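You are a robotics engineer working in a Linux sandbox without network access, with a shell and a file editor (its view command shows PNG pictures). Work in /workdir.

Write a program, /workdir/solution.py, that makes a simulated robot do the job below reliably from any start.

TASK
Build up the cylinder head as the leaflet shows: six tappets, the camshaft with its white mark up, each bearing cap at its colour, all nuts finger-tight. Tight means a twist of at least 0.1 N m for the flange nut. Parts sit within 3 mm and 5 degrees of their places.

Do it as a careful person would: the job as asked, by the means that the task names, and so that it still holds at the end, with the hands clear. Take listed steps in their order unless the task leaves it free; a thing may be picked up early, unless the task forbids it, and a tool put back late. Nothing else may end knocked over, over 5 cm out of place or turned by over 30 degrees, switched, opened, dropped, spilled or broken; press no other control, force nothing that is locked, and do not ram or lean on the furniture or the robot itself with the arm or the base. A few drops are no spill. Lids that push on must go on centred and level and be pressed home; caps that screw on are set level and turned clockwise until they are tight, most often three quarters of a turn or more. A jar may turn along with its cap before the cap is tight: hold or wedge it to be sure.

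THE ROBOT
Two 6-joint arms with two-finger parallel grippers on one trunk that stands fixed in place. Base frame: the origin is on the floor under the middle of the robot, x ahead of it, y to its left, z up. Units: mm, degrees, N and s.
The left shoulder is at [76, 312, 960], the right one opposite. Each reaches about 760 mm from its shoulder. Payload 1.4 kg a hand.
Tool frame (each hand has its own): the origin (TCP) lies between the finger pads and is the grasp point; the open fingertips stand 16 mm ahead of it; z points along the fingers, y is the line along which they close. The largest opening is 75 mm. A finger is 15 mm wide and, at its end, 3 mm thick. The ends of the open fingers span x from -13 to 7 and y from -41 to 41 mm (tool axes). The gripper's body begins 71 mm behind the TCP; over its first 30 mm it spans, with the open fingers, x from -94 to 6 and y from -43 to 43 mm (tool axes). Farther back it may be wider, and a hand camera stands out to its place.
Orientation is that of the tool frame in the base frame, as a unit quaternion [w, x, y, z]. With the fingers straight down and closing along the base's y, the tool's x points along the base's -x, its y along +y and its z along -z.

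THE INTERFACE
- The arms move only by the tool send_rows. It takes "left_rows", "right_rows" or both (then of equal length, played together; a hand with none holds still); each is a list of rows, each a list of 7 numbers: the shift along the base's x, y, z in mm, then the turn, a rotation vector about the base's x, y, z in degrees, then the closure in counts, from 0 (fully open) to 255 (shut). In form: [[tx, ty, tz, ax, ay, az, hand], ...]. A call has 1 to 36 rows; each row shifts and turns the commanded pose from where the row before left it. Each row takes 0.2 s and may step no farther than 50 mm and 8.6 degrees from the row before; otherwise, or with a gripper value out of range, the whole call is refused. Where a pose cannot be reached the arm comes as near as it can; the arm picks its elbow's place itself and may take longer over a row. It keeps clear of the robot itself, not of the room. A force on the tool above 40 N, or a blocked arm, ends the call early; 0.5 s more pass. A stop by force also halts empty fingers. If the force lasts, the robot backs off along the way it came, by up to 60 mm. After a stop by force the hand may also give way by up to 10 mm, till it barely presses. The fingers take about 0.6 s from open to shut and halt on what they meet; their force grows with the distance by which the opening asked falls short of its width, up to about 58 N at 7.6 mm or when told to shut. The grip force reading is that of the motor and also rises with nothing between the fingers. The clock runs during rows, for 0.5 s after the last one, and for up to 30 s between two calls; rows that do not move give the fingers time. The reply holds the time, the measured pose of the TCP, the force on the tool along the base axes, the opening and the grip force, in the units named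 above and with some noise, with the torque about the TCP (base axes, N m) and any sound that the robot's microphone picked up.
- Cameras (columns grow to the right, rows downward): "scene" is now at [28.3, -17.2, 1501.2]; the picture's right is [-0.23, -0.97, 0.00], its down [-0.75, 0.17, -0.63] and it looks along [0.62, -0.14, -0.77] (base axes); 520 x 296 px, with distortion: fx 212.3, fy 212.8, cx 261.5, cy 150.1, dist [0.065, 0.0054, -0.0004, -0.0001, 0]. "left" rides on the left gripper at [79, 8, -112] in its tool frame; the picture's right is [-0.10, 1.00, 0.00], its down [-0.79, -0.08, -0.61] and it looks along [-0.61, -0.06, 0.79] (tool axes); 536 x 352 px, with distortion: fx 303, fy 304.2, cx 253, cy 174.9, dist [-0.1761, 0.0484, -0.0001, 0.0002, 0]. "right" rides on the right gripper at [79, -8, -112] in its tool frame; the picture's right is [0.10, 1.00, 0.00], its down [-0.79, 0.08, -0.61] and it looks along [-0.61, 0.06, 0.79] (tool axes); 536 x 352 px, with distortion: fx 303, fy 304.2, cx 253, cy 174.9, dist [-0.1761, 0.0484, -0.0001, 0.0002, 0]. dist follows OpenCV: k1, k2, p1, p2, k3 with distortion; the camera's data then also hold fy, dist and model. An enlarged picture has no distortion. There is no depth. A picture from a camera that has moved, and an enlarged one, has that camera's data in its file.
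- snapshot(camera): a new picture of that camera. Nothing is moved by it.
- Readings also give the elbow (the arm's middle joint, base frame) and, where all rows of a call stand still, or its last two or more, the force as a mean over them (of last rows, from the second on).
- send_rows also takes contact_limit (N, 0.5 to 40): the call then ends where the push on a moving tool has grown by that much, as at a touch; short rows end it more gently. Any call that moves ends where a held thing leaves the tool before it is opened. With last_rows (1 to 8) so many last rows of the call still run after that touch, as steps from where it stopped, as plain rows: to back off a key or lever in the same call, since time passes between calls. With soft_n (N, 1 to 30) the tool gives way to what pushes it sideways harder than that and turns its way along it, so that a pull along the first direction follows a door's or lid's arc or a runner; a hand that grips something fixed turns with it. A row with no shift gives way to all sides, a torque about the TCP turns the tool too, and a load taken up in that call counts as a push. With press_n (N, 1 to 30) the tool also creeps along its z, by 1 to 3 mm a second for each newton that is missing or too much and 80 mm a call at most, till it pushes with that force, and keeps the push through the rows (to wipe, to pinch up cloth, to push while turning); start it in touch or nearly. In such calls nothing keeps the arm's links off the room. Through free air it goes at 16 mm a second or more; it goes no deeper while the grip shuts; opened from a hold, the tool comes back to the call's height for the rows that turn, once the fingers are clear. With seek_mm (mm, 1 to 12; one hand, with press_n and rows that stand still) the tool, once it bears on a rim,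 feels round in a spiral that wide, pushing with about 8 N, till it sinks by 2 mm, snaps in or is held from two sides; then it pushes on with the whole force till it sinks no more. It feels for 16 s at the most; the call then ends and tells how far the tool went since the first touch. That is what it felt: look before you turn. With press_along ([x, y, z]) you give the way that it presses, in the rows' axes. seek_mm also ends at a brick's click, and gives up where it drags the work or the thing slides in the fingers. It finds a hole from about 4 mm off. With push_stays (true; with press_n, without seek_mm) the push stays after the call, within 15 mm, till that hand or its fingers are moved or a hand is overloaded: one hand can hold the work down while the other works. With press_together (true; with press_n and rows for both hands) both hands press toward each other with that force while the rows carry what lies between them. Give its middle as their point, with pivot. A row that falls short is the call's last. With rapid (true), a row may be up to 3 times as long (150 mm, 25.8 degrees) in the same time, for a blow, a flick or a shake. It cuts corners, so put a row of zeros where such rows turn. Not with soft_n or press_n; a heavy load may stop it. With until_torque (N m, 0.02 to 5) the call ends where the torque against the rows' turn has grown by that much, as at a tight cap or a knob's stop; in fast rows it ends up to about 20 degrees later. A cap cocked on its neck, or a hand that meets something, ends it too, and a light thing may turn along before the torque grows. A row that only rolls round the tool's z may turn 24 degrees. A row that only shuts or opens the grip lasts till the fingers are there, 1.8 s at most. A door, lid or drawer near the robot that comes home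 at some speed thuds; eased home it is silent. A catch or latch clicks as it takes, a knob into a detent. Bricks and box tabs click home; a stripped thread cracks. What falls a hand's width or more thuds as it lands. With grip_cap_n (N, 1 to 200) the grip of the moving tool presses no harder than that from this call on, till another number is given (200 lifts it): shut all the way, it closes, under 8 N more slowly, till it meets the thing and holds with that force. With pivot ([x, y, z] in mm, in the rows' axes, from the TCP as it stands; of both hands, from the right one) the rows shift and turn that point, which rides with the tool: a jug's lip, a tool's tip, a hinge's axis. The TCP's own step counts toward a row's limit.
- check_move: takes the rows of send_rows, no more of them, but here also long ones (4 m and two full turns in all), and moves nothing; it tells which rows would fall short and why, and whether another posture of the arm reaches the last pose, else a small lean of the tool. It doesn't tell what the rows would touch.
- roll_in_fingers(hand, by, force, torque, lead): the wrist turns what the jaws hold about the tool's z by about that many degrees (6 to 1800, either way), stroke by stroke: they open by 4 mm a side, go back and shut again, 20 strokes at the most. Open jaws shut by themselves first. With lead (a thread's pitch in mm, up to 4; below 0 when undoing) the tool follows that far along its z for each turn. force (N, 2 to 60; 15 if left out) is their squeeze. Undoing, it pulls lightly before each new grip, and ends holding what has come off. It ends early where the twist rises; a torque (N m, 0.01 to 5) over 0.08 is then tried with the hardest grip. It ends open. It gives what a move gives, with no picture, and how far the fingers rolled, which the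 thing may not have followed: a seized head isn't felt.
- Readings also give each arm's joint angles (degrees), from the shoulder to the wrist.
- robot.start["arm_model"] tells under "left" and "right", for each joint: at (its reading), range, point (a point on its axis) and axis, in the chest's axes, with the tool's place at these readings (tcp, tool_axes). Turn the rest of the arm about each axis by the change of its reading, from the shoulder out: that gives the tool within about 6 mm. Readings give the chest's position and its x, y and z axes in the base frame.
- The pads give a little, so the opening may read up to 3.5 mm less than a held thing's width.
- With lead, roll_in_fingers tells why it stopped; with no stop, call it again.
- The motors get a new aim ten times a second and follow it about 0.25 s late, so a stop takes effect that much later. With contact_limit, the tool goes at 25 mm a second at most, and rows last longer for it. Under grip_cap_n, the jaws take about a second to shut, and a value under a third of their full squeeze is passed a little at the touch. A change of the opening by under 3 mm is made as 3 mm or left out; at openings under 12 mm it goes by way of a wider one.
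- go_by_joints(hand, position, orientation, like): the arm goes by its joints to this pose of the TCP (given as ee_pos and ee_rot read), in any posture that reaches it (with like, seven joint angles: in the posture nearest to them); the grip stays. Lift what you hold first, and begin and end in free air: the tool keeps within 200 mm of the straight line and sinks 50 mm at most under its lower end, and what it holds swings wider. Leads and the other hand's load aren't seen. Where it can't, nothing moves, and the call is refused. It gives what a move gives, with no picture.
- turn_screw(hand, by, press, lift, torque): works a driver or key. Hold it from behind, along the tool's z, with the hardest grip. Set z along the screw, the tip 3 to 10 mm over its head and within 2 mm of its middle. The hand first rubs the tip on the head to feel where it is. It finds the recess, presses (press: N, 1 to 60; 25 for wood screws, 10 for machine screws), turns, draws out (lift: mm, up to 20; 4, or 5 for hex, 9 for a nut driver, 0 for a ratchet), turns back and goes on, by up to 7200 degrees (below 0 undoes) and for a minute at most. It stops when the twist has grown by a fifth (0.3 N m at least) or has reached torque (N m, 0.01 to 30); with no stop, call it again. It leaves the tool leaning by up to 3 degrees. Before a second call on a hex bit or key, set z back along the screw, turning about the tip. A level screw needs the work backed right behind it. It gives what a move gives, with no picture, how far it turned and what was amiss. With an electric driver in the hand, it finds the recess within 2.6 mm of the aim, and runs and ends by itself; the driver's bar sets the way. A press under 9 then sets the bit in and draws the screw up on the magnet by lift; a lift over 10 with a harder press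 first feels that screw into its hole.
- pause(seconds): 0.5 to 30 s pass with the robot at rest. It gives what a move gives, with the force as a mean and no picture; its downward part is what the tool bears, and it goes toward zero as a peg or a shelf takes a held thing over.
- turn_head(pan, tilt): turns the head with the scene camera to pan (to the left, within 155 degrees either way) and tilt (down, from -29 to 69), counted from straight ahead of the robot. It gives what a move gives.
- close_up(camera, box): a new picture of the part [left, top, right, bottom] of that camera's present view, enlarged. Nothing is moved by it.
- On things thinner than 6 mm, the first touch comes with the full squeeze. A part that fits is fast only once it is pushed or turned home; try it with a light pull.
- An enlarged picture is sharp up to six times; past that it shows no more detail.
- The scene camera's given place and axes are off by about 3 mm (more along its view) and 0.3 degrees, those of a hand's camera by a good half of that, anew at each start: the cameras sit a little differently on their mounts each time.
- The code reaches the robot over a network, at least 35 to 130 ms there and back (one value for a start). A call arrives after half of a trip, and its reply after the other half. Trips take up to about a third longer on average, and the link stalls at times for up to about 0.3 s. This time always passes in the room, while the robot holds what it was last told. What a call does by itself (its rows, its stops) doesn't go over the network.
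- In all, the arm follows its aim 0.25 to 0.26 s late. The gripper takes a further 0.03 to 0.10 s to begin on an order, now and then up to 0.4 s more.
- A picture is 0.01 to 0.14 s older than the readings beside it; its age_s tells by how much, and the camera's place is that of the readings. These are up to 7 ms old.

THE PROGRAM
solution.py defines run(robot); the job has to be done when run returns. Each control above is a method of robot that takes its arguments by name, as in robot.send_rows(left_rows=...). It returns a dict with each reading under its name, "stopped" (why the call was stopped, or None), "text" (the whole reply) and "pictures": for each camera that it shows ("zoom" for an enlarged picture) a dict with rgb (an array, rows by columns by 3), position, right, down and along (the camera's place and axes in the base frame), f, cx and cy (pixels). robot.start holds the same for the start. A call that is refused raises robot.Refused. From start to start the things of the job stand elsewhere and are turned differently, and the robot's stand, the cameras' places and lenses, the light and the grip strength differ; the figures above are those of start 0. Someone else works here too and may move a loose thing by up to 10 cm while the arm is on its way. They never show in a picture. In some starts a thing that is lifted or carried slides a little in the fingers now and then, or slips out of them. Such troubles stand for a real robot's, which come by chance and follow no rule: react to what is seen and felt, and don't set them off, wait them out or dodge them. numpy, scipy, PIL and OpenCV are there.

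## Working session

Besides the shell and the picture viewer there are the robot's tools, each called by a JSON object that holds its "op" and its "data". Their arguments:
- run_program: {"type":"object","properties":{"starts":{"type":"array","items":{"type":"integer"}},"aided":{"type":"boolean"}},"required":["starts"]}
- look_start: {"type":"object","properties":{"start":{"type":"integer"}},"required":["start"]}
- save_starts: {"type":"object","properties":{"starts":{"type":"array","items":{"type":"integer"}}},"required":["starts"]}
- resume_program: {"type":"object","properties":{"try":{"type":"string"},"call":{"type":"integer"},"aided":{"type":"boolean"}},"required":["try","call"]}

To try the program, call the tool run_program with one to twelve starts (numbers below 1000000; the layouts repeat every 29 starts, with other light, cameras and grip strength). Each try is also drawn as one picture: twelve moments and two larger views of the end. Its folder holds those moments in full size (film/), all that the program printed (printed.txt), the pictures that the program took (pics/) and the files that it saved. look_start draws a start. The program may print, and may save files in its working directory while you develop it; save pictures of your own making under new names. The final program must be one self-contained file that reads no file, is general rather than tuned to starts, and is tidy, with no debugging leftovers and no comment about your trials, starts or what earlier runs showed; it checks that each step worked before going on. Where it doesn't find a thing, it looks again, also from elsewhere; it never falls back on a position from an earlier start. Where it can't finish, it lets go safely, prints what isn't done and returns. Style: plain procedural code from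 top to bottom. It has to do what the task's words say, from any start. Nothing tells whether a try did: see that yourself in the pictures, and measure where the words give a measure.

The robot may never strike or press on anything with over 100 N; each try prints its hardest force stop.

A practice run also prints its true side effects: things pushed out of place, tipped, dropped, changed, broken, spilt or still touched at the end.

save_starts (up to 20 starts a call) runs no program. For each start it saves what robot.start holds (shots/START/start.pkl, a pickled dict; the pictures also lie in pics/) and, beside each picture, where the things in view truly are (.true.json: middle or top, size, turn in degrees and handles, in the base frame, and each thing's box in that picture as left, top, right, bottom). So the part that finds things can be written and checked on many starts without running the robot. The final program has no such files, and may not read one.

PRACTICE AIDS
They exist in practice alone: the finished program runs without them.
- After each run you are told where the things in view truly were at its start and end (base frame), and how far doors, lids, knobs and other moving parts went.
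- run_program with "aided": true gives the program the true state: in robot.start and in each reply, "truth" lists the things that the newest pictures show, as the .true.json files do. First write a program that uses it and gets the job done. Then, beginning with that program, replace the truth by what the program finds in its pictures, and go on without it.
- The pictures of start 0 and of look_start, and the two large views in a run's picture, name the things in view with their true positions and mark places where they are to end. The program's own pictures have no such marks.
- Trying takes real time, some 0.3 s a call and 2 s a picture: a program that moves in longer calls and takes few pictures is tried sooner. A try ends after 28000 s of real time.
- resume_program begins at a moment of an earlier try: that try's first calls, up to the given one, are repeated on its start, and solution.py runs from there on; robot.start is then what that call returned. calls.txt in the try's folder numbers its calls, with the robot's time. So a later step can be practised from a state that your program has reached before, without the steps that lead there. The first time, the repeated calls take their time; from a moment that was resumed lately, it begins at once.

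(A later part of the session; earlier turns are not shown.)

```bash
cd /workdir && cat src/7_handle.py src/8_nuts.py src/9_job.py
```

```text
# ---------------------------------------------------------------- taking and placing

def held_pose(hand):
    return tool_pose(hand) @ arms[hand]['held']


def tool_for(hand, T, height=0):
    """The tool pose that brings the held part to pose T, or that high over it."""
    return shift(0, 0, height) @ T @ inv(arms[hand]['held'])


def views_of(hand, part, T, width):
    if part['kind'] == 'camshaft':
        return [take(hand, middle(part['kind'], T), width + 40), take(hand)]
    return [take(hand, middle(part['kind'], T), width)]


def look_at(hand, part, within):
    """Finds a loose part again with the hand's camera. Tells whether it lies as it was thought to."""
    kind, start = part['kind'], part['pose']
    views = views_of(hand, part, start, 70 + 2 * within)
    ahead = [(other, inv(views[0]['pose']) @ other['pose']) for other in world['parts'] if other['state'] == 'loose']
    for other, T in ahead:
        if 30 < T[2, 3] < (inv(views[0]['pose']) @ start)[2, 3] - 15 and other['kind'] != 'camshaft':
            bar(views[0], *bulk(other))
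    doubt = spread(within, within, 3, 1, 1, KINDS[kind]['askew'] if stands(part) else 8, about=start)
    doubt += spread(0, 0, 0, 0, 3 * (kind == 'camshaft'), 20 * (kind == 'nut') + 0.01)
    T, _, support = find(views, KINDS[kind]['model'], start, doubt, within, turns_of(kind))
    if within > 5 and kind != 'camshaft':
        other, better = lie_of(kind, views[0], (*middle(kind, start)[:2], floor_of(kind, start)), within)
        T, support = (other, better) if better > support + 0.06 else (T, support)
    if support < 0.32:
        raise Trouble('the %s is not where it was' % part['name'])
    if within > 5 and kind == 'tappet':
        T = end_for_end(views[0], T, start)
    part['pose'] = T @ spin(2, -heading(inv(start) @ T) * (kind in ROUND))
    return np.linalg.norm(step_between(start, part['pose'])[3:]) < 16


def look_at_load(hand, views, doubt):
    """Measures how the part sits in the fingers."""
    arm = arms[hand]
    kind, start = arm['part']['kind'], views[0]['tool'] @ arm['held']
    twist = {'tappet': 0.01, 'nut': 15}.get(kind, doubt)
    T, _, support = find([dict(view, barred=0 * view['barred']) for view in views], KINDS[kind]['model'], start,
                         spread(*[doubt] * 5, twist), 2 + 2 * doubt, turns_of(kind) if kind == 'nut' else (np.eye(4),), blurs=(3, 2, 1.3, 1))
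    if support > 0.3:
        arm['held'] = inv(views[0]['tool']) @ T @ spin(2, -heading(inv(start) @ T) * (kind in ROUND))
    return support


def look_at_work(hand, within=0, doubt=0.7):
    """Sights the part in the fingers, and the head round it; that is searched for `within` so many mm."""
    arm = arms[hand]
    part = arm['part']
    views = views_of(hand, part, shift(0, 0, -6) @ held_pose(hand), 100)
    look_at_load(hand, views, doubt)
    if within and len(views) == 1:
        views.append(take(hand))
    for view, hull in itertools.product(views, hulls(part['kind'], 1)):
        blot(view, apply(held_pose(hand), hull))
    return sight_head(hand, views[::-1], within)


def pick(hand, part, turn, grip):
    """Takes a part, unless it turns out to lie otherwise than was thought.

    `grip` is the tool's pose in the part's frame once that is turned by `turn`."""
    arm, (width, opening) = arms[hand], width_of(part['kind'], grip)

    def goal():
        return part['pose'] @ turn @ grip

    world['failures'].append((hand, goal()))
    travel(hand, over(hand, goal(), 30), opening)
    if not look_at(hand, part, 15):
        world['failures'].pop()
        return False
    for height in (21, 0) if opening < width + 14 else (0,):
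        line(hand, shift(0, 0, height) @ goal(), 6)
        look_at(hand, part, 3)
        settle(hand, shift(0, 0, height) @ goal(), (1.8, 1.8, 1.5, 2.5, 2.5, 5), PADS, tries=4)
    if abs(set_fingers(hand, 0, KINDS[part['kind']]['squeeze']) - width) > 5:
        raise Trouble('the fingers have missed the %s' % part['name'])
    world['failures'].pop()
    arm['held'] = shift((apply(inv(tool_pose(hand)) @ goal(), PADS) - PADS) * (1, 0, 1)) @ inv(grip)
    arm['load_at'] = middle(part['kind'], arm['held'])
    part.update(state='held', pose=part['pose'] @ turn)
    hold(hand, part)
    lift(hand)
    look_at_load(hand, views_of(hand, part, held_pose(hand), 70), 1.5)
    return True


def let_go(hand, gap):
    """Takes the strain off the arm, opens the fingers and draws them up."""
    arm = arms[hand]
    part = arm['part']
    part.update(pose=held_pose(hand), state='loose')
    hold(hand, None)
    rest = resting(hand, arm['q'])
    send(hand, [(rest, 0)] * 3 + [(rest, gap)] * 3)
    lift(hand)


def put_down(hand, spots):
    """Sets the held part down on one of the spots."""
    arm = arms[hand]
    part, goal = arm['part'], landing(hand, spots)
    level = TABLE if goal is not part['pose'] else goal[2, 3]
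    travel(hand, over(hand, tool_for(hand, goal), 25))
    look_at_load(hand, views_of(hand, part, held_pose(hand), 70), 2)
    line(hand, tool_for(hand, goal, -4), 4, free=False, rest=2)
    let_go(hand, width_of(part['kind'], inv(arm['held']))[1])
    part['moved'] = True
    if lean(goal) < 40:
        part['pose'] = shift(*part['pose'][:2, 3], level) @ spin(2, heading(part['pose']))


def align(hand, goal):
    """Brings the held part to where the shoulder alone would lower it onto the pose `goal`."""
    arm = arms[hand]
    slack, hover = (KINDS[arm['part']['kind']][key] for key in ('slack', 'hover'))
    for _ in range(3):
        settle(hand, tool_for(hand, goal), slack, arm['held'][:3, 3], hover, 4)
        look_at_work(hand)
        miss = miss_at(hand, tool_for(hand, goal), arm['held'][:3, 3], True)[0] + (0, 0, hover, 0, 0, 0)
        if np.linalg.norm(miss / slack) < 1.4:
            return


def land(hand, point, height):
    """Lowers a point of the tool toward a height by the shoulder alone; the other joints stay stuck."""
    arm = arms[hand]
    change = np.eye(6)[1] * (height - apply(tool_pose(hand), point)[2]) / jacobian(hand, arm['q'], point)[2, 1]
    follow(hand, [arm['q'] + change * k / 4 for k in range(1, 5)], free=False, rest=2)


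def work_in(hand, T, first, last):
    """Bears down toward tool pose T and pushes round in a widening circle, so that the part finds its way.

    `first` and `last` give the sideways and the downward force at the start and at the end."""
    arm = arms[hand]
    q, sway = joints_for(hand, T), KINDS[arm['part']['kind']]['sway']
    centre = resting(hand, q) + np.eye(6)[1] * (arm['lead'][1, 1] - arm['lead'][0, 1]) / 2
    pushes = [(sway[0] * side * np.cos(k), sway[1] * side * np.sin(k), -down) for k, (side, down) in enumerate(np.linspace(first, last, 19))]
    send(hand, [(centre + lead_for(hand, q, push, arm['held'][:3, 3]), arm['asked']) for push in pushes + [(0, 0, -last[1])] * 2])


def attitude_for(hand, mouth):
    """The pose in which the part, as it is now held, best starts into its place, and how deep it can be guided."""
    arm = arms[hand]
    ways = [(inv(arm['held']), sink, cost) for sink, cost in SINKS[arm['part']['kind']] + ((-2, 30),)]
    costs, turns = grip_costs(hand, arm['part'], mouth, 'fit', ways)
    if not np.isfinite(costs.min()):
        raise Trouble('the %s sits askew in the fingers' % arm['part']['name'])
    return mouth @ turns[costs.argmin()], ways[costs.argmin()][1]


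def insert(hand, mouth):
    """Guides the held part into its place from the pose `mouth` on, and lets it go."""
    arm = arms[hand]
    name, kind = arm['part']['name'], KINDS[arm['part']['kind']]
    for _ in range(3):
        goal, sink = attitude_for(hand, mouth)
        before = arm['held']
        travel(hand, over(hand, tool_for(hand, goal), 35))
        if look_at_work(hand, 18, 2) > 0.4 and np.abs(step_between(before, arm['held'])).max() < 4:
            break
    depth = max(3, min(sink, 6))
    world['failures'].append((hand, tool_for(hand, goal)))

    def sunk():
        return mouth[2, 3] - held_pose(hand)[2, 3]

    for attempt in range(3):
        line(hand, tool_for(hand, goal, kind['hover'] + 2), 5, free=attempt == 0)
        if look_at_work(hand, 8) < 0.4:
            raise Trouble('the %s hand does not see the head' % hand)
        align(hand, goal)
        land(hand, arm['held'][:3, 3], mouth[2, 3] - depth - 1)
        look_at_work(hand)
        for forces in (((0.8, 0.5), (1.5, 2.5)), ((1.4, 1.5), (2.2, 4))):
            if sunk() < depth - 1.5:
                work_in(hand, tool_for(hand, goal, -depth), *forces)
                look_at_work(hand)
        if sunk() > min(sink - 1, 2):
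            break
    else:
        if np.linalg.norm((held_pose(hand) - mouth)[:2, 3]) > 1.2 or sunk() < -3:
            raise Trouble('the %s does not go in' % name)
    world['failures'].pop()
    if sunk() < sink - 5:
        line(hand, tool_for(hand, goal, -sink), 4, free=False)
    let_go(hand, kind['width'] + (12 if name == 'camshaft' else 6))




# ---------------------------------------------------------------- turning the nuts
# The fingers hold the nut while the whole hand swings round the stud, stroke by stroke.

PITCH, NUT_OPENING, TWIST = 1.25, 28, 0.2


def stroke_for(part):
    """The hand, its grip and the first and last azimuth of the longest stroke round a nut."""
    x, y = part['place']
    around = [(T, solid) for T, solid in obstacles(part) if solid[:2] != (x, y) or solid[6] != STUD_TOP]
    azimuths, options = np.arange(170, -171, -5.0), []
    for hand, tilt in itertools.product(HANDS, TILTS):
        poses = shift(x, y, KINDS['nut']['seat']) @ spin(2, azimuths) @ pinch(4, tilt)
        ok = np.minimum(joint_room(joints_for(hand, poses)), joint_room(joints_for(hand, shift(0, 0, 14) @ poses))) > 6
        for lift in (0, 7):
            if ok.any():
                ok[ok] = hand_room(shift(0, 0, lift) @ poses[ok], NUT_OPENING, around, 3) > 2
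        for clear, run in itertools.groupby(zip(azimuths, ok), key=lambda pair: pair[1]):
            run = [azimuth for azimuth, _ in run]
            spare = run[0] - run[-1]
            span = min(spare // 60 * 60, 120) or spare
            if clear and span >= 35:
                first = (run[0] + run[-1] + span) / 2
                options.append((span + min(spare - span, 30) / 2 - 0.7 * abs(tilt - 10), hand, pinch(4, tilt), first, first - span))
    if not options:
        raise Trouble('no hand can turn the %s' % part['name'])
    return max(options, key=lambda option: option[0])[1:]


def nut_height(hand, part, heights):
    """Measures the height of a nut on its stud, near one of the heights; the first if it does not show."""
    view = take(hand, (*part['place'], np.mean(heights) + 5), 100)
    masked = dict(view, barred=view['barred'].copy())
    bar(masked, shift(*part['place'], 0), [(0, 0, 0, 0, 7, min(heights), max(heights) + 10)])
    sight_head(hand, [masked])
    fits = [fit([dict(view, pose=camera_pose(hand))], nut_model, shift(*part['place'], height) @ turn,
                spread(0.5, 0.5, 3, 2, 2, 20), blurs=(8, 5, 3, 1.7, 1)) for height in heights for turn in turns_of('nut')]
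    T, _, support = max(fits, key=lambda result: result[2])
    return T[2, 3] if support > 0.3 else heights[0]


def tighten(part):
    """Runs a nut down its stud until it stands on the cap and has twice resisted the fingers."""
    hand, grip, first, last = stroke_for(part)
    seat, height, offset = KINDS['nut']['seat'], part['pose'][2, 3], np.zeros(3)

    def at(azimuth):
        return shift(*part['place'], max(height - 2, seat + 0.4)) @ spin(2, azimuth) @ grip

    def swing(start, end, stride, aside=(0, 0, 0), **options):
        azimuths = np.linspace(start, end, int(np.ceil(abs(end - start) / stride)) + 1)[1:]
        follow(hand, list(joints_for(hand, shift(aside) @ at(azimuths))), **options)

    travel(hand, over(hand, at(first), 26), NUT_OPENING)
    if sight_head(hand, [take(hand)], 18) < 0.4:
        raise Trouble('the %s hand does not see the head' % hand)
    height = nut_height(hand, part, [height])
    line(hand, at(first), 5)
    resisted, unseen = 0, np.inf
    for _ in range(int(4500 / (first - last))):
        if unseen >= 350 or height < seat + 1:
            height, unseen = nut_height(hand, part, [height]), 0
        if resisted >= 2 and height < seat + 1:
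            return lift(hand)
        settle(hand, at(first), (4, 4, 2.5, 6, 6, 12), PADS, tries=2)
        gently = height - PITCH * (first - last) / 360 < seat + 0.5
        try:
            swing(first, last, 4 if gently else 7, free=False, regrip=0, grip_cap_n=40, **({'until_torque': TWIST} if gently else {}))
            resisted = 0
        except Trouble as stop:
            if 'torque' not in str(stop) and 'left the tool' not in str(stop):
                raise
            resisted += 'torque' in str(stop)
        reached = np.clip(heading(tool_pose(hand) @ inv(grip)), last, first - 1)
        height, unseen = max(seat, height - PITCH * (first - reached) / 360), unseen + first - last
        swing(reached, first, 7, offset, regrip=NUT_OPENING)
        if not resisted:
            offset = np.clip(offset + 0.7 * miss_at(hand, at(first), PADS, False)[0][:3], -6, 6)
    raise Trouble('the %s does not become tight' % part['name'])


# ---------------------------------------------------------------- the job

STEPS = ([('tappet', (0, y)) for y in BORES] + [('camshaft', (0, 0))] + [(colour + ' cap', (0, y)) for colour, y in BEARINGS.items()]
         + [('nut', (x, BEARINGS[colour])) for colour in ('yellow', 'red', 'blue') for x in (STUD_X, -STUD_X)])
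HIDING_PLACES = [(105, 70), (105, -70)] + [(x, y) for y in (220, -220, 0, 420, -420) for x in (-170, 0, 170) if y or x < 0]


def park(*hands):
    for hand in hands:
        if np.abs(arms[hand]['q'] - parked(hand)).max() > 8:
            travel(hand, parked(hand))
            go_by_joints(hand, parked(hand))


def clear_for(hand):
    park(*set(HANDS) - {hand})


def get_bearings(hand):
    """Learns an arm's errors from two looks at the head, with the arm well short of its full length."""
    s, seen = HANDS[hand], 0
    for place, azimuth in (((-70, 70 * s, 110), -25), ((-40, 60 * s, 90), -60), ((-90, 30 * s, 110), -40), ((-60, 90 * s, 130), -50)):
        ways = [shift(place) @ spin(2, azimuth * s) @ shift(-back, 0, 0) @ reach(0, 25) for back in range(0, 240, 10)]
        ways = joints_for(hand, np.array(ways))
        follow(hand, [ways[np.minimum(joint_room(ways), 22).argmax()]], 30)
        calm(hand)
        seen += sight_head(hand, [take(hand)], 18 if seen else 45) > 0.4
        if seen == 2:
            return park(hand)
    raise Trouble('the %s hand does not see the head' % hand)


def get_ready():
    for hand in HANDS:
        go_by_joints(hand, parked(hand))
    find_head()
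    survey()
    for hand in HANDS:
        find_fingers(hand)
        get_bearings(hand)


def loose(name):
    return [part for part in world['parts'] if part['name'] == name and part['state'] == 'loose']


def search(name):
    """Looks for a part with the hands' cameras, first behind the head."""
    for spot in HIDING_PLACES:
        hand, q = vantage(spot)
        if hand:
            clear_for(hand)
            travel(hand, q, OPEN)
            view = take(hand)
            sight_head(hand, [view])
            guesses = [(score, middle(kind_of(hinted), tries[0]), view, None) for score, hinted, tries, _ in recognise([view])
                       if hinted != 'camshaft' and (hinted == 'nut') == (name == 'nut')]
            if not loose(name) and name != 'camshaft':
                find_fallen(name, guesses)
            if loose(name):
                return loose(name)
    world['failures'].clear()
    raise Trouble('no %s is to be found' % name)


def bring(parts, place):
    """Brings one of the parts to a place on the head, by way of the table where it needs another grip."""
    mouth = shift(*place, KINDS[parts[0]['kind']]['mouth'])
    for _ in range(12):
        plan = (rescue([part for part in parts if not stands(part)]) or route([part for part in parts if stands(part)], mouth)
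                or rescue([part for part in parts if part['kind'] != 'camshaft' and not part.get('moved')]))
        if not plan:
            break
        part, hand, turn, grip, spots = plan
        clear_for(hand)
        if not pick(hand, part, turn, grip):
            continue
        if spots:
            put_down(hand, spots)
            continue
        insert(hand, mouth)
        world['parts'] = [other for other in world['parts'] if other is not part]
        return
    raise Trouble('no hand can bring the %s to its place' % parts[0]['name'])


def is_seated(part):
    """Whether a part lies well within the allowed distance and angle of its place."""
    off = step_between(shift(*part['place'], KINDS[part['kind']]['seat']), part['pose'])
    return np.linalg.norm(off[:3]) < 2.5 and (part['kind'] != 'camshaft' or np.linalg.norm(off[3:]) < 3.5)


def make_safe():
    """Puts down whatever is held, and takes both hands clear."""
    for hand, arm in arms.items():
        for _ in range(3):
            try:
                if arm['part']:
                    lift(hand)
                    put_down(hand, free_spots(arm['part']))
                elif np.abs(arm['q'] - parked(hand)).max() > 8:
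                    set_fingers(hand, min(OPEN, arm['gap'] + 14))
                    lift(hand, 48)
                park(hand)
                break
            except (Trouble, world['robot'].Refused) as trouble:
                print('While clearing away:', trouble)


def install(name, place):
    """Keeps at one part until the scene camera shows it in its place."""
    before, tight, searches = view_of_head(), name != 'nut', 0
    for attempt in range(16):
        try:
            park(*HANDS)
            part = newly_at(name, place, before, view_of_head()) if attempt else None
            world['parts'] = [other for other in world['parts'] if other.get('place') != place or other['state'] == 'fitted'] + [part] * bool(part)
            if part and tight and is_seated(part):
                part.update(state='fitted', pose=shift(*place, KINDS[part['kind']]['seat']))
                return
            if part and name == 'nut':
                tighten(part)
                tight = True
            else:
                searches += not (part or loose(name))
                bring([part] if part else loose(name) or search(name), place)
        except (Trouble, world['robot'].Refused) as trouble:
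            print('At the %s: %s' % (name, trouble))
            make_safe()
            survey()
            if any(arm['part'] for arm in arms.values()) or (searches > 2 and not loose(name)):
                break
    raise Trouble('the %s could not be fitted' % name)


def run(robot):
    wake(robot)
    done = 0
    try:
        get_ready()
        for name, place in STEPS:
            if done and kind_of(name) != kind_of(STEPS[done - 1][0]):
                survey()
            install(name, place)
            done += 1
    except (Trouble, robot.Refused) as trouble:
        print('Giving up:', trouble)
        make_safe()
    for name, place in STEPS[done:]:
        print('Not done: the %s at %s on the head' % (name, place))
    if done == len(STEPS):
        print('The head is built up and all nuts are tight.')
```

```bash
cd /workdir && cat src/1_kin.py src/2_move.py; cat hooks.py exp_0.py exp_r.py tmp/a.py py
```

```text
"""Builds up the cylinder head: six tappets, the camshaft, three bearing caps, six nuts.

Places are given in the head's frame: origin in the middle of its deck, z up, y toward
the red bearing. A pose is a 4x4 matrix. Units are mm and degrees.
"""
import itertools
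from collections import Counter

import cv2
import numpy as np
from scipy.spatial.transform import Rotation

HANDS = {'left': 1, 'right': -1}
TABLE, PLATE = -88.0, -82.0
LOW = np.array([-148, -88, 22, -88, 2, -118.0])
HIGH = np.array([173, 118, 175, 88, 178, 118.0])
OPEN = 75.0

world = {}
arms = {hand: {} for hand in HANDS}


class Trouble(Exception):
    """A step did not work out."""


# ---------------------------------------------------------------- poses

def shift(x, y=None, z=None):
    T = np.eye(4)
    T[:3, 3] = x if y is None else (x, y, z)
    return T


def spin(axis, degrees):
    """Turn about a coordinate axis; an array of angles gives an array of poses."""
    a = np.radians(degrees)
    i, j = (axis + 1) % 3, (axis + 2) % 3
    T = np.zeros(np.shape(a) + (4, 4))
    T[..., axis, axis] = T[..., 3, 3] = 1
    T[..., i, i] = T[..., j, j] = np.cos(a)
    T[..., j, i] = np.sin(a)
    T[..., i, j] = -np.sin(a)
    return T


def pose(six):
    """Pose from a shift and a rotation vector."""
    T = shift(six[:3])
    T[:3, :3] = cv2.Rodrigues(np.radians(np.array(six[3:], float)))[0]
    return T


def six(T):
    """Shift and rotation vector of a pose."""
    return np.r_[T[:3, 3], Rotation.from_matrix(T[:3, :3]).as_rotvec(degrees=True)]


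def step_between(A, B):
    """Shift and turn from pose A to pose B, along the outer frame's axes."""
    return np.r_[B[:3, 3] - A[:3, 3], six(B @ inv(A))[3:]]


def inv(T):
    return np.linalg.inv(T)


def apply(T, points):
    return np.asarray(points, float) @ np.swapaxes(T[..., :3, :3], -1, -2) + (
        T[..., None, :3, 3] if np.ndim(points) > 1 else T[..., :3, 3])


def heading(T):
    return np.degrees(np.arctan2(T[1, 0], T[0, 0]))


def lean(T):
    """How far a pose's z axis is from upright."""
    return np.degrees(np.arccos(np.clip(T[..., 2, 2], -1, 1)))


def wrap(degrees, period=360):
    return (degrees + period / 2) % period - period / 2


def reach(azimuth, tilt):
    """Tool orientation: fingers down, then tilted toward the azimuth; they close level."""
    return spin(2, azimuth) @ spin(1, 180 - np.asarray(tilt, float))


# ---------------------------------------------------------------- kinematics

def frames(hand, q):
    """Poses of the six joints and the tool in the base frame."""
    s, q = HANDS[hand], np.asarray(q, float)
    chain = (((60, 300 * s, 960), 2, -s * q[..., 0]), ((20, 0, 0), 1, q[..., 1]),
             ((0, 0, 264), 1, q[..., 2]), ((-60, 0, 245), 1, q[..., 3]),
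             ((0, 0, 74), 0, s * (90 - q[..., 4])), ((0, 0, 35.3), 2, -s * q[..., 5]))
    T, out = np.eye(4), []
    for offset, axis, angle in chain:
        T = T @ shift(offset) @ spin(axis, angle)
        out.append(T)
    return np.stack(out + [T @ shift(44, 0, 131)], -3)


def forward(hand, q):
    return frames(hand, q)[..., 6, :, :]


def inverse(hand, T):
    """Joint angles for tool poses in the base frame; NaN where the arm is too short."""
    s = HANDS[hand]
    wrist = apply(T, (-44, 0, -166.3)) - (60, 300 * s, 960)
    yaw = np.degrees(np.arctan2(wrist[..., 1], wrist[..., 0]))
    M = spin(2, -yaw) @ T
    pitch = np.arctan2(M[..., 0, 2], M[..., 2, 2]) % (2 * np.pi)
    r = np.hypot(wrist[..., 0], wrist[..., 1]) - 20 - 74 * np.sin(pitch)
    z = wrist[..., 2] - 74 * np.cos(pitch)
    upper, fore, crank = 264, np.hypot(60, 245), np.arctan2(60, 245)
    with np.errstate(invalid='ignore'):
        bend = np.arccos((r * r + z * z - upper ** 2 - fore ** 2) / (2 * upper * fore))
    shoulder = np.arctan2(r, z) - np.arctan2(fore * np.sin(bend), upper + fore * np.cos(bend))
    return np.degrees(np.stack([
        -s * np.radians(yaw), shoulder, bend + crank, pitch - shoulder - bend - crank,
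        np.pi / 2 + s * np.arcsin(np.clip(M[..., 1, 2], -1, 1)),
        -s * np.arctan2(M[..., 1, 0], M[..., 1, 1])], -1))


def joint_axes(hand, F):
    s = HANDS[hand]
    return np.stack([sign * F[..., j, :3, axis] for j, (axis, sign) in
                     enumerate(((2, -s), (1, 1), (1, 1), (1, 1), (0, -s), (2, -s)))], -2)


def jacobian(hand, q, point=(0, 0, 0)):
    """Shift of a point of the tool, and the tool's turn, per degree of each joint."""
    F = frames(hand, q)
    axes = joint_axes(hand, F)
    return np.vstack([np.radians(np.cross(axes, apply(F[6], point) - F[:6, :3, 3]).T), axes.T])


def gravity_torques(hand, q, load):
    """Rough torque (N m) of the arm's weight and a load (kg) on each joint."""
    F = frames(hand, q)
    at = F[..., :3, 3]
    masses = (((at[..., 1, :] + at[..., 2, :]) / 2, 1.2, 1), ((at[..., 2, :] + at[..., 3, :]) / 2, 1.0, 2),
              (at[..., 4, :], 0.5, 3), (apply(F[..., 6, :, :], (-40, 0, -110)), 1.0, 5), (at[..., 6, :], load, 5))
    moment = sum(np.cross(centre[..., None, :] - at[..., :6, :], (0, 0, -0.00981 * kg))
                 * (np.arange(6) <= last)[:, None] for centre, kg, last in masses)
    return (moment * joint_axes(hand, F)).sum(-1)


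# ---------------------------------------------------------------- where the hand truly is
# The motors' readings are off. Each arm has a vector of errors, which every sight of
# the head refines: joint offsets, joint give per N m, the base's place, the camera's
# mount, and small joint offsets that hold only near the present posture.

ERROR_MEAN = np.r_[np.zeros(6), 0, 0.1, 0.16, 0.5, 0.5, 0.5, np.zeros(18)]
ERROR_SPREAD = np.r_[[2.0] * 6, 0.01, 0.05, 0.08, 0.25, 0.3, 0.3, [4] * 3, [0.4] * 3,
                     [0.4] * 3, [0.25] * 3, 0.06, 0.06, 0.08, 0.1, 0.1, 0.1]
LOCAL = slice(24, 30)


def joint_errors(hand, q, errors):
    return errors[:6] + errors[LOCAL] + errors[6:12] * gravity_torques(hand, q, arms[hand]['load'])


def base_pose(errors):
    return world['base'] @ shift(0, 0, 960) @ pose(errors[12:18]) @ shift(0, 0, -960)


def tool_pose(hand, q=None, errors=None):
    """True pose of the tool for these motor angles (the present ones if left out)."""
    q = arms[hand]['q'] if q is None else q
    errors = arms[hand]['errors'] if errors is None else errors
    return base_pose(errors) @ forward(hand, q + joint_errors(hand, q, errors))


def camera_pose(hand, errors=None):
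    errors = arms[hand]['errors'] if errors is None else errors
    return tool_pose(hand, None, errors) @ pose(errors[18:24]) @ arms[hand]['mount']


def joints_for(hand, T):
    """Motor angles that truly bring the tool to the pose (or poses) T."""
    errors = arms[hand]['errors']
    q = inverse(hand, inv(base_pose(errors)) @ T)
    return q - joint_errors(hand, q - joint_errors(hand, q, errors), errors)


def joint_room(q):
    """Degrees to the nearest joint limit; negative where there is no such posture."""
    return np.nan_to_num(np.minimum(q - LOW, HIGH - q).min(-1), nan=-99)


# ---------------------------------------------------------------- moving
# Each joint is a spring that sticks until its command leads it by a degree or so. All
# moves are therefore made in joint angles, with that lead added, and only then turned
# into rows. The smallest steps are made by short kicks, or by a shaking that dies away.

STIFFNESS = np.array([1.4, 1.4, 1.4, 0.175, 0.175, 0.175])
LEAD = np.array([0.3, 1.45, 0.6, 0.7, 0.65, 0.5])
KICK = np.array([0.75, 2.2, 1.2, 1.1, 1.2, 0.8])
SHAKEN = np.array([True, False, False, False, True, True])
BACKLASH = np.array([0.15, 0, 0, 0, 0.12, 0.1])
HEAVY = 0.3


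def read_pose(reply, hand):
    T = shift(reply[hand + '_ee_pos'])
    T[:3, :3] = Rotation.from_quat(np.roll(reply[hand + '_ee_rot'], -1)).as_matrix()
    return T


def note(reply):
    """Takes in a reply's readings. The tool's pose refines the coarser joint angles."""
    for hand, arm in arms.items():
        q = np.delete(reply[hand + '_joint angles'], 2)
        weight = np.array([1 / 0.08] * 3 + [1 / 0.06] * 3)
        A = np.vstack([jacobian(hand, q) * weight[:, None], np.eye(6) / 0.03])
        miss = step_between(forward(hand, q), read_pose(reply, hand)) * weight
        q = arm['read'] = q + np.linalg.lstsq(A, np.r_[miss, np.zeros(6)], rcond=None)[0]
        q = np.clip(arm.get('q', q), q - BACKLASH, q + BACKLASH)
        keep = np.ones(30)
        keep[LOCAL] = np.exp(-np.abs(q - arm.get('q', q)).sum() / 12)
        arm['errors'] = arm['errors'] * keep
        arm['doubt'] = arm['doubt'] * np.outer(keep, keep) + np.diag((1 - keep ** 2) * ERROR_SPREAD ** 2)
        arm.update(q=q, gap=reply[hand + '_finger_gap'], force=np.array(reply[hand + '_wrist_force']))
    return reply


def hold(hand, part):
    arms[hand].update(part=part, load=KINDS[part['kind']]['kg'] if part else 0)


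def rows_for(hand, start, commands):
    """Rows that take the commanded posture through (joint angles, opening) pairs."""
    rows = []
    for q, gap in commands:
        probe = forward(hand, np.linspace(start, q, 6))
        steps = np.array([step_between(a, b) for a, b in zip(probe, probe[1:])])
        longest = 5 * max(np.linalg.norm(steps[:, :3], axis=1).max() / 45, np.linalg.norm(steps[:, 3:], axis=1).max() / 8)
        poses = forward(hand, np.linspace(start, q, int(longest) + 2))
        closure = int(round(np.clip(255 * (1 - gap / OPEN), 0, 255)))
        rows += [[*map(float, step_between(a, b)), closure] for a, b in zip(poses, poses[1:])]
        start = q
    return rows


def send(hand, commands, **options):
    """Runs the commands, and makes sure that they ran out and that nothing was lost."""
    arm = arms[hand]
    rows = rows_for(hand, arm['aim'], commands)
    arm['aim'], arm['asked'] = commands[-1]
    for first in range(0, len(rows), 36):
        reply = note(world['robot'].send_rows(**{hand + '_rows': rows[first:first + 36]}, **options))
        stop = reply['stopped'] or 'out of reach' * ('out of reach' in reply['text'])
        if stop:
            arm['aim'] = arm['read']
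        part = arm['part']
        if part and ('left the tool' in stop or arm['gap'] < 0.6 * KINDS[part['kind']]['width']):
            hold(hand, None)
            raise Trouble('the %s has slipped out' % part['name'])
        if stop:
            raise Trouble('the %s arm did not get there: %s' % (hand, stop))


def lead_for(hand, q, force, point):
    """The lead with which the joints exert a force (N) at a point of the tool."""
    return np.degrees(jacobian(hand, q, point)[:3].T @ force) / 1000 / STIFFNESS


def resting(hand, q):
    """The command that holds a posture with no joint about to slip."""
    arm = arms[hand]
    return q + arm['lead'].mean(0) + lead_for(hand, q, (0, 0, 9.81 * arm['load']), arm['load_at'])


def follow(hand, path, gap=None, free=True, rest=1, regrip=None, **options):
    """Follows a path of motor angles; in free air it also learns each joint's lead.

    The fingers go to `regrip` before the arm starts, or to `gap` while it moves."""
    arm = arms[hand]
    if (joint_room(np.array(path)) < -3).any():
        raise Trouble('the %s arm cannot reach that far' % hand)
    path = list(np.clip(path, LOW + 1, HIGH - 1))
    ways = np.diff([arm['q']] + list(path), axis=0)
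    commands = [resting(hand, q) + np.clip(way / 0.05, -1, 1) * (arm['lead'][1] - arm['lead'][0]) / 2 for q, way in zip(path, ways)]
    gap = next(value for value in (regrip, gap, arm['asked']) if value is not None)
    commands += commands[-1:] * rest
    if arm['load'] > HEAVY:
        commands += [commands[-1], resting(hand, path[-1])]
    send(hand, [(q, gap) for q in [arm['aim']] * (regrip is not None) + commands], **options)
    for j in np.flatnonzero(np.abs(ways[-3:].sum(0)) > 1.5) if free else ():
        arm['lead'][int(ways[-1, j] > 0), j] += np.clip(0.3 * (path[-1][j] - arm['q'][j]), -0.25, 0.25)
    usual = np.array([-LEAD, LEAD])
    arm['lead'] = np.clip(arm['lead'], usual - 0.9 * LEAD, usual + 0.9 * LEAD)


def calm(hand):
    """Waits till an arm has stopped swinging."""
    arm = arms[hand]
    for _ in range(6):
        before = tool_pose(hand)
        send(hand, [(arm['aim'], arm['asked'])])
        if np.linalg.norm((tool_pose(hand) - before)[:3, 3]) < 0.6:
            return


def straight(start, end, stride):
    """Poses along the straight way to `end`, at most `stride` mm apart."""
    step = step_between(start, end)
    n = int(max(np.linalg.norm(step[:3]), 6 * np.linalg.norm(step[3:])) / stride) + 1
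    return np.array([shift(start[:3, 3]) @ pose(step * k / n) @ shift(-start[:3, 3]) @ start for k in range(1, n + 1)])


def line(hand, T, stride=20, **options):
    """Moves the tool along a straight line to the pose T."""
    follow(hand, list(joints_for(hand, straight(tool_pose(hand), T, stride))), **options)


def nudge(hand, change):
    """Turns the joints by small angles, and learns from how far they went."""
    arm = arms[hand]
    goal, way, side = arm['q'] + change, np.sign(change), (change > 0).astype(int)
    shaken = (change != 0) & SHAKEN
    kicked = (change != 0) & ~SHAKEN & (np.abs(change) < 0.7)
    commands = np.tile(resting(hand, goal - change * kicked), (17 if shaken.any() else 5, 1))
    commands[:4] += ~kicked * ~shaken * way * (arm['lead'][1] - arm['lead'][0]) / 2
    commands[0] += kicked * way * (arm['kick'][side, range(6)] + np.abs(change) / 0.42)
    for k, size in enumerate(np.linspace(1.8, 0.8, len(commands) - 1)):
        commands[k] += shaken * KICK * size * np.cos(np.radians(90 * k + np.array((0, 0, 0, 0, 0, 90))))
    send(hand, [(command, arm['asked']) for command in commands])
    arm['q'] = np.where(shaken, arm['read'], arm['q'])
    arm['lead'] += (0.6 * shaken + 0.8 * (change == 0) * ~SHAKEN) * np.clip(goal - arm['q'], -0.4, 0.4)
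    for j in np.flatnonzero(kicked):
        short = way[j] * (goal - arm['q'])[j]
        arm['kick'][side[j], j] = np.clip(arm['kick'][side[j], j] + 1.4 * short, 0.4 * KICK[j], 2 * KICK[j])


def miss_at(hand, T, point, glide):
    """What a point of the tool lacks to its place in pose T, and how the joints mend that.

    With `glide`, the height apart, it is what would be lacking after the shoulder alone
    had brought the point down."""
    miss = step_between(tool_pose(hand) @ shift(point), T @ shift(point))
    J = np.kron(np.eye(2), world['base'][:3, :3]) @ jacobian(hand, arms[hand]['q'], point)
    slide = np.eye(6) - glide * np.outer(J[:, 1] / J[2, 1] * (1, 1, 0, 1, 1, 1), (0, 0, 1, 0, 0, 0))
    return slide @ miss, slide @ J


def settle(hand, T, slack, point=(0, 0, 0), hover=0, tries=8):
    """Nudges as few joints as will do till the tool is at pose T, or hovers that high over it.

    `slack` is what is allowed along each axis and about each. Returns the miss in slacks."""
    jitter = np.array([0.07, 0.25, 0.5, 0.1, 0.07, 0.12])
    slack = np.array(slack, float)
    for attempt in range(tries + 1):
        miss, J = miss_at(hand, T, point, hover > 0)
        miss, J = (miss + (0, 0, hover, 0, 0, 0)) / slack, J / slack[:, None]
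        if np.linalg.norm(miss) < 1 or attempt == tries:
            return np.linalg.norm(miss)
        options = []
        for used in np.array(list(itertools.product((False, True), repeat=6)))[1:]:
            change = np.zeros(6)
            change[used] = np.linalg.lstsq(J[:, used], miss, rcond=None)[0]
            cost = ((J @ change - miss) ** 2).sum() + ((J * used * (jitter + 0.1 * np.abs(change))) ** 2).sum()
            options.append((cost, change))
        nudge(hand, min(options, key=lambda option: option[0])[1])


def go_by_joints(hand, q):
    """A move after which the commanded posture is known exactly."""
    T = forward(hand, q)
    note(world['robot'].go_by_joints(hand=hand, position=T[:3, 3].tolist(), like=np.insert(q, 2, 0).tolist(),
                                     orientation=np.roll(Rotation.from_matrix(T[:3, :3]).as_quat(), 1).tolist()))
    arms[hand]['aim'] = q


def set_fingers(hand, gap, force=None):
    options = {} if force is None else {'grip_cap_n': force}
    send(hand, [(arms[hand]['aim'], gap)], **options)
    return arms[hand]['gap']


# ======== development hooks
import os, pickle, time
np.set_printoptions(precision=2, suppress=True, linewidth=200)
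class Logged:
    def __init__(s, r): s.r = r; s.start = r.start; s.Refused = r.Refused; s.n = 0; s.last = r.start; s.f = open('log.txt', 'w'); s.t0 = time.time()
    def __getattr__(s, name):
        def call(**k):
            r = getattr(s.r, name)(**k); s.n += 1
            if 'left_ee_pos' in r: s.last = r
            s.reply = r
            brief = {a: (len(b) if a.endswith('rows') and not a.startswith('last') else b) for a, b in k.items()}
            hs = [h for h in HANDS if h + '_rows' in k or k.get('hand') == h]
            extra = [l for l in r['text'].split('\n') if not l.startswith(('time', 'left', 'right', 'chest', 'head'))]
            print(s.n, name, brief, 't', r.get('time'), *[(r.get(h + '_ee_pos'), r.get(h + '_wrist_force'), r.get(h + '_torque'), r.get(h + '_finger_gap'), r.get(h + '_grip_force'), [round(x) for x in r.get(h + '_joint angles', [])]) for h in hs], extra if name != 'close_up' else '', file=s.f, flush=True)
            return r
        return call
def say(*a):
    r = world['robot']; print('[%d]' % r.n, *a, file=r.f, flush=True); print('[%d]' % r.n, *a, file=open('say.txt', 'a'))
_take = take
def take(camera, around=None, width=None):
    v = _take(camera, around, width); v['n'] = world['robot'].n
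    os.makedirs('my', exist_ok=True)
    pickle.dump(dict({a: b for a, b in v.items() if a not in ('smooth', 'rgb', 'barred')}, rgb=(v['rgb'] * 255 + .5).astype('u1'), barred=np.packbits(v['barred']), tag=world.get('tag'), read=camera_in_base(world['robot'].reply['pictures']['zoom']), q=arms.get(camera, {}).get('q'), fitted=list(world.get('fitted', []))), open('my/%04d.pkl' % v['n'], 'wb'))
    return v
def traced(name, show):
    f = globals()[name]
    def g(*a, **k):
        world['tag'] = name; t0 = time.process_time(); r = f(*a, **k); say(name, *show(r, *a), *['cpu %.0f' % (time.process_time() - t0)] * (time.process_time() - t0 > 3)); return r
    globals()[name] = g
def hp(h):
    if not arms[h]['part']: return tool_pose(h)[:3, 3]
    T = held_pose(h); return six(T @ spin(2, -heading(T) if arms[h]['part']['kind'] in ROUND else -180 * (abs(heading(T)) > 90)))
def tilt_of(T): return round(np.degrees(np.arctan2(-T[2, 0], -T[2, 2])))
def lead_now(h): return np.linalg.norm((forward(h, arms[h]['aim']) - forward(h, arms[h]['read']))[:3, 3])
_find = find
def find(*a, **k):
    r = _find(*a, **k); world['support'] = r[2]; return r
traced('look_at', lambda r, h, p, w: (r, round(world['support'], 2), middle(p['kind'], p['pose']), 'lean', round(lean(p['pose']))))
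traced('lie_of', lambda r, k, v, at, w: (k, v['n'], np.round(at), round(r[1], 2), r[0] is not None and round(lean(r[0]))))
traced('find_fallen', lambda r, n, g: (n, len(g), [(round(float(x[0]), 3), x[1].round().tolist()) for x in sorted(g, key=lambda x: -x[0])[:4]], [middle(p['kind'], p['pose']).round() for p in world['parts'][-1:]]))
traced('landing', lambda r, h, s: (r[:3, 3], 'lean', round(lean(r)), 'tilt', tilt_of(spin(2, -heading(tool_for(h, r) @ spin(1, 180))) @ tool_for(h, r))))
traced('look_at_work', lambda r, h, *a: (round(r, 2), hp(h)))
traced('look_at_load', lambda r, h, *a: (round(r, 2), arms[h]['held'][:3, 3]))
traced('settle', lambda r, h, *a: (round(r, 2), hp(h)))
traced('land', lambda r, h, *a: (hp(h), arms[h]['aim'] - arms[h]['q']))
traced('work_in', lambda r, h, *a: (hp(h), arms[h]['aim'] - arms[h]['q']))
traced('set_fingers', lambda r, h, *a: (r,))
traced('pick', lambda r, h, *a: (r and six(inv(arms[h]['held'])),))
traced('let_go', lambda r, h, *a: ())
traced('put_down', lambda r, h, *a: ())
traced('nut_height', lambda r, *a: (round(r, 1),))
traced('find_fingers', lambda r, h: (r, six(arms[h]['mount'])))
traced('find_head', lambda r: (six(inv(world['base'])),))
traced('newly_at', lambda r, *a: (None if r is None else six(r['pose']),))
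traced('vantage', lambda r, s: (s, r[0], r[0] and six(tool_pose(*r))))
traced('recognise', lambda r, *a: ({k: [p['pose'][:2, 3].round().astype(int).tolist() for p in world['parts'] if p['kind'] == k and p['state'] == 'loose'] for k in KINDS}, 'leaflet' in world['fixtures'] and six(world['fixtures']['leaflet'][0])[[0, 1, 5]].round()))
def show_plan(r, ps, m=np.eye(4)):
    if not r: return ('none',)
    G = r[0]['pose'] @ r[2] @ r[3]; az = np.degrees(np.arctan2(-G[0, 1], G[1, 1]))
    return ('=====', r[0]['name'], r[0]['pose'][:2, 3].round(), *['lean %d' % lean(r[0]['pose'])] * (not stands(r[0])), '->', m[:2, 3], r[1], 'az', round(az), 'tilt', tilt_of(spin(2, -az) @ G), 'via', r[4][0][:2, 3].round() if r[4] else None)
traced('route', show_plan)
_rescue = rescue
def rescue(ps):
    r = _rescue(ps)
    if ps: say('route', *show_plan(r, ps), 'RESCUE')
    return r
traced('attitude_for', lambda r, h, m: ('az', round(heading(r[0])), 'sink', r[1]))
traced('stroke_for', lambda r, p: ('=====', r[0], tilt_of(r[1]), int(r[2]), int(r[3])))
_nudge = nudge
def nudge(h, change):
    q = arms[h]['q']; _nudge(h, change); say('nudge', change, arms[h]['q'] - q)
_send = send
def send(h, commands, **k):
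    heavy = arms[h]['load'] > HEAVY
    try: _send(h, commands, **k)
    finally:
        if heavy: say('lead', round(np.linalg.norm((forward(h, commands[-1][0]) - forward(h, arms[h]['read']))[:3, 3])), commands[-1][0] - arms[h]['read'])
_print = print
def print(*a, **k):
    if 'file' not in k: say('TROUBLE', *a)
    _print(*a, **k)
_wake = wake
def wake(robot): _wake(Logged(robot))
_install = install
def install(name, place):
    os.makedirs('states', exist_ok=True); n = world['robot'].n
    pickle.dump(({k: v for k, v in world.items() if k not in ('robot', 'first views')}, arms), open('states/%04d.pkl' % n, 'wb')); say('STEP', name, place, world['robot'].last.get('time'))
    _install(name, place)
def load(robot, path):
    w, a = pickle.load(open(path, 'rb')); world.update(w, robot=Logged(robot))
    for h in HANDS: arms[h].update(a[h])
_sight = sight_head
def sight_head(h, views, within=0):
    e0, d0, t0 = arms[h]['errors'].copy(), arms[h]['doubt'].copy(), tool_pose(h)
    r = _sight(h, views, within); de = arms[h]['errors'] - e0
    say('sight', h, within, round(r, 2), step_between(t0, tool_pose(h)).round(1), 'chi', round(de @ inv(d0) @ de, 1), 'q', arms[h]['q'].round())
    return r


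_pick = pick
rng = np.random.default_rng(int(time.time() * 1000) % 100000)
def pick(hand, part, turn, grip):
    r = _pick(hand, part, turn, grip)
    if r and world.pop('drop', False):
        at = held_pose(hand)[:2, 3]
        goal = shift(*(np.array([-130, 0.4 * at[1]]) - at) * rng.uniform(0.3, 0.8), rng.uniform(50, 110)) @ tool_pose(hand)
        q = joints_for(hand, goal)
        if joint_room(q) > 3: travel(hand, q)
        else: lift(hand, 80)
        say('NOTE drop at', held_pose(hand)[:3, 3].round()); hold(hand, None)
        set_fingers(hand, arms[hand]['gap'] + 8); world['robot'].pause(seconds=2); set_fingers(hand, 0)
        raise Trouble('forced slip')
    return r
def tighten(part): pass
_seated = is_seated
def is_seated(part): return part['kind'] == 'nut' or _seated(part)
def run(robot):
    wake(robot); get_ready()
    for k in (0, 1, 2, 8, 9, 10, 11, 14):
        world['drop'] = True
        try: install(*STEPS[k])
        except Trouble as e: print('Giving up', e); make_safe()
        survey()
# offline: replay the surveys of a run
from dv import *
import sys,re,time
run=glob.glob('runs/%s*'%sys.argv[1])[0]
st=sorted(glob.glob(run+'/states/*.pkl')); ns=[int(l.split()[0][1:-1]) for l in open(run+'/say.txt') if ' recognise ' in l]
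have=sorted(int(f[-8:-4]) for f in glob.glob(run+'/my/*.pkl')); meta={n:pickle.load(open(run+'/my/%04d.pkl'%n,'rb')) for n in have}
sc=[n for n in have if meta[n]['camera']=='scene']
f0=meta[8]['f']; tiles=[n for n in sc if all(n+k in meta and abs(meta[n+k]['f']-meta[8+k]['f'])<1 and abs(meta[n+k]['centre']-meta[8+k]['centre']).max()<1 for k in range(6))]
del meta
first=[myview(run+'/my/%04d.pkl'%(8+k)) for k in range(6)]
for n in tiles[1:]:
    w,a=pickle.load(open([f for f in st if int(f[-8:-4])<=n+14][-1],'rb')); world.update(w); world['failures']=[]; world['parts']=fitted()
    views=[myview(run+'/my/%04d.pkl'%(n+k)) for k in range(6)]; recognise(views)
    lib.take=lambda c,at,wd: dict(min(views,key=lambda v:np.linalg.norm(project(v,at)-(260,148))),barred=np.zeros((296,520),'u1')) 
    o=''
    for name in missing():
        g=[x for p in zip(views,first) for x in changes(*p)]; k=len(world['parts']); find_fallen(name,g)
        o+=' %s %s -> %s;'%(name,[(int(1000*x[0]),*x[1].round().astype(int).tolist()) for x in sorted(g,key=lambda x:-x[0])[:2]],[(*middle(p['kind'],p['pose']).round().astype(int).tolist(),round(lean(p['pose']))) for p in world['parts'][k:]])
    if o: print(n,o.replace(', ',','),flush=True)
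#!/bin/bash
# ./py script.py [args]: runs with /workdir on the path, output trimmed
cd /workdir; PYTHONPATH=$PYTHONPATH:/workdir python3 "$@" 2>&1 | cut -c1-260 | head -${N:-70}
```

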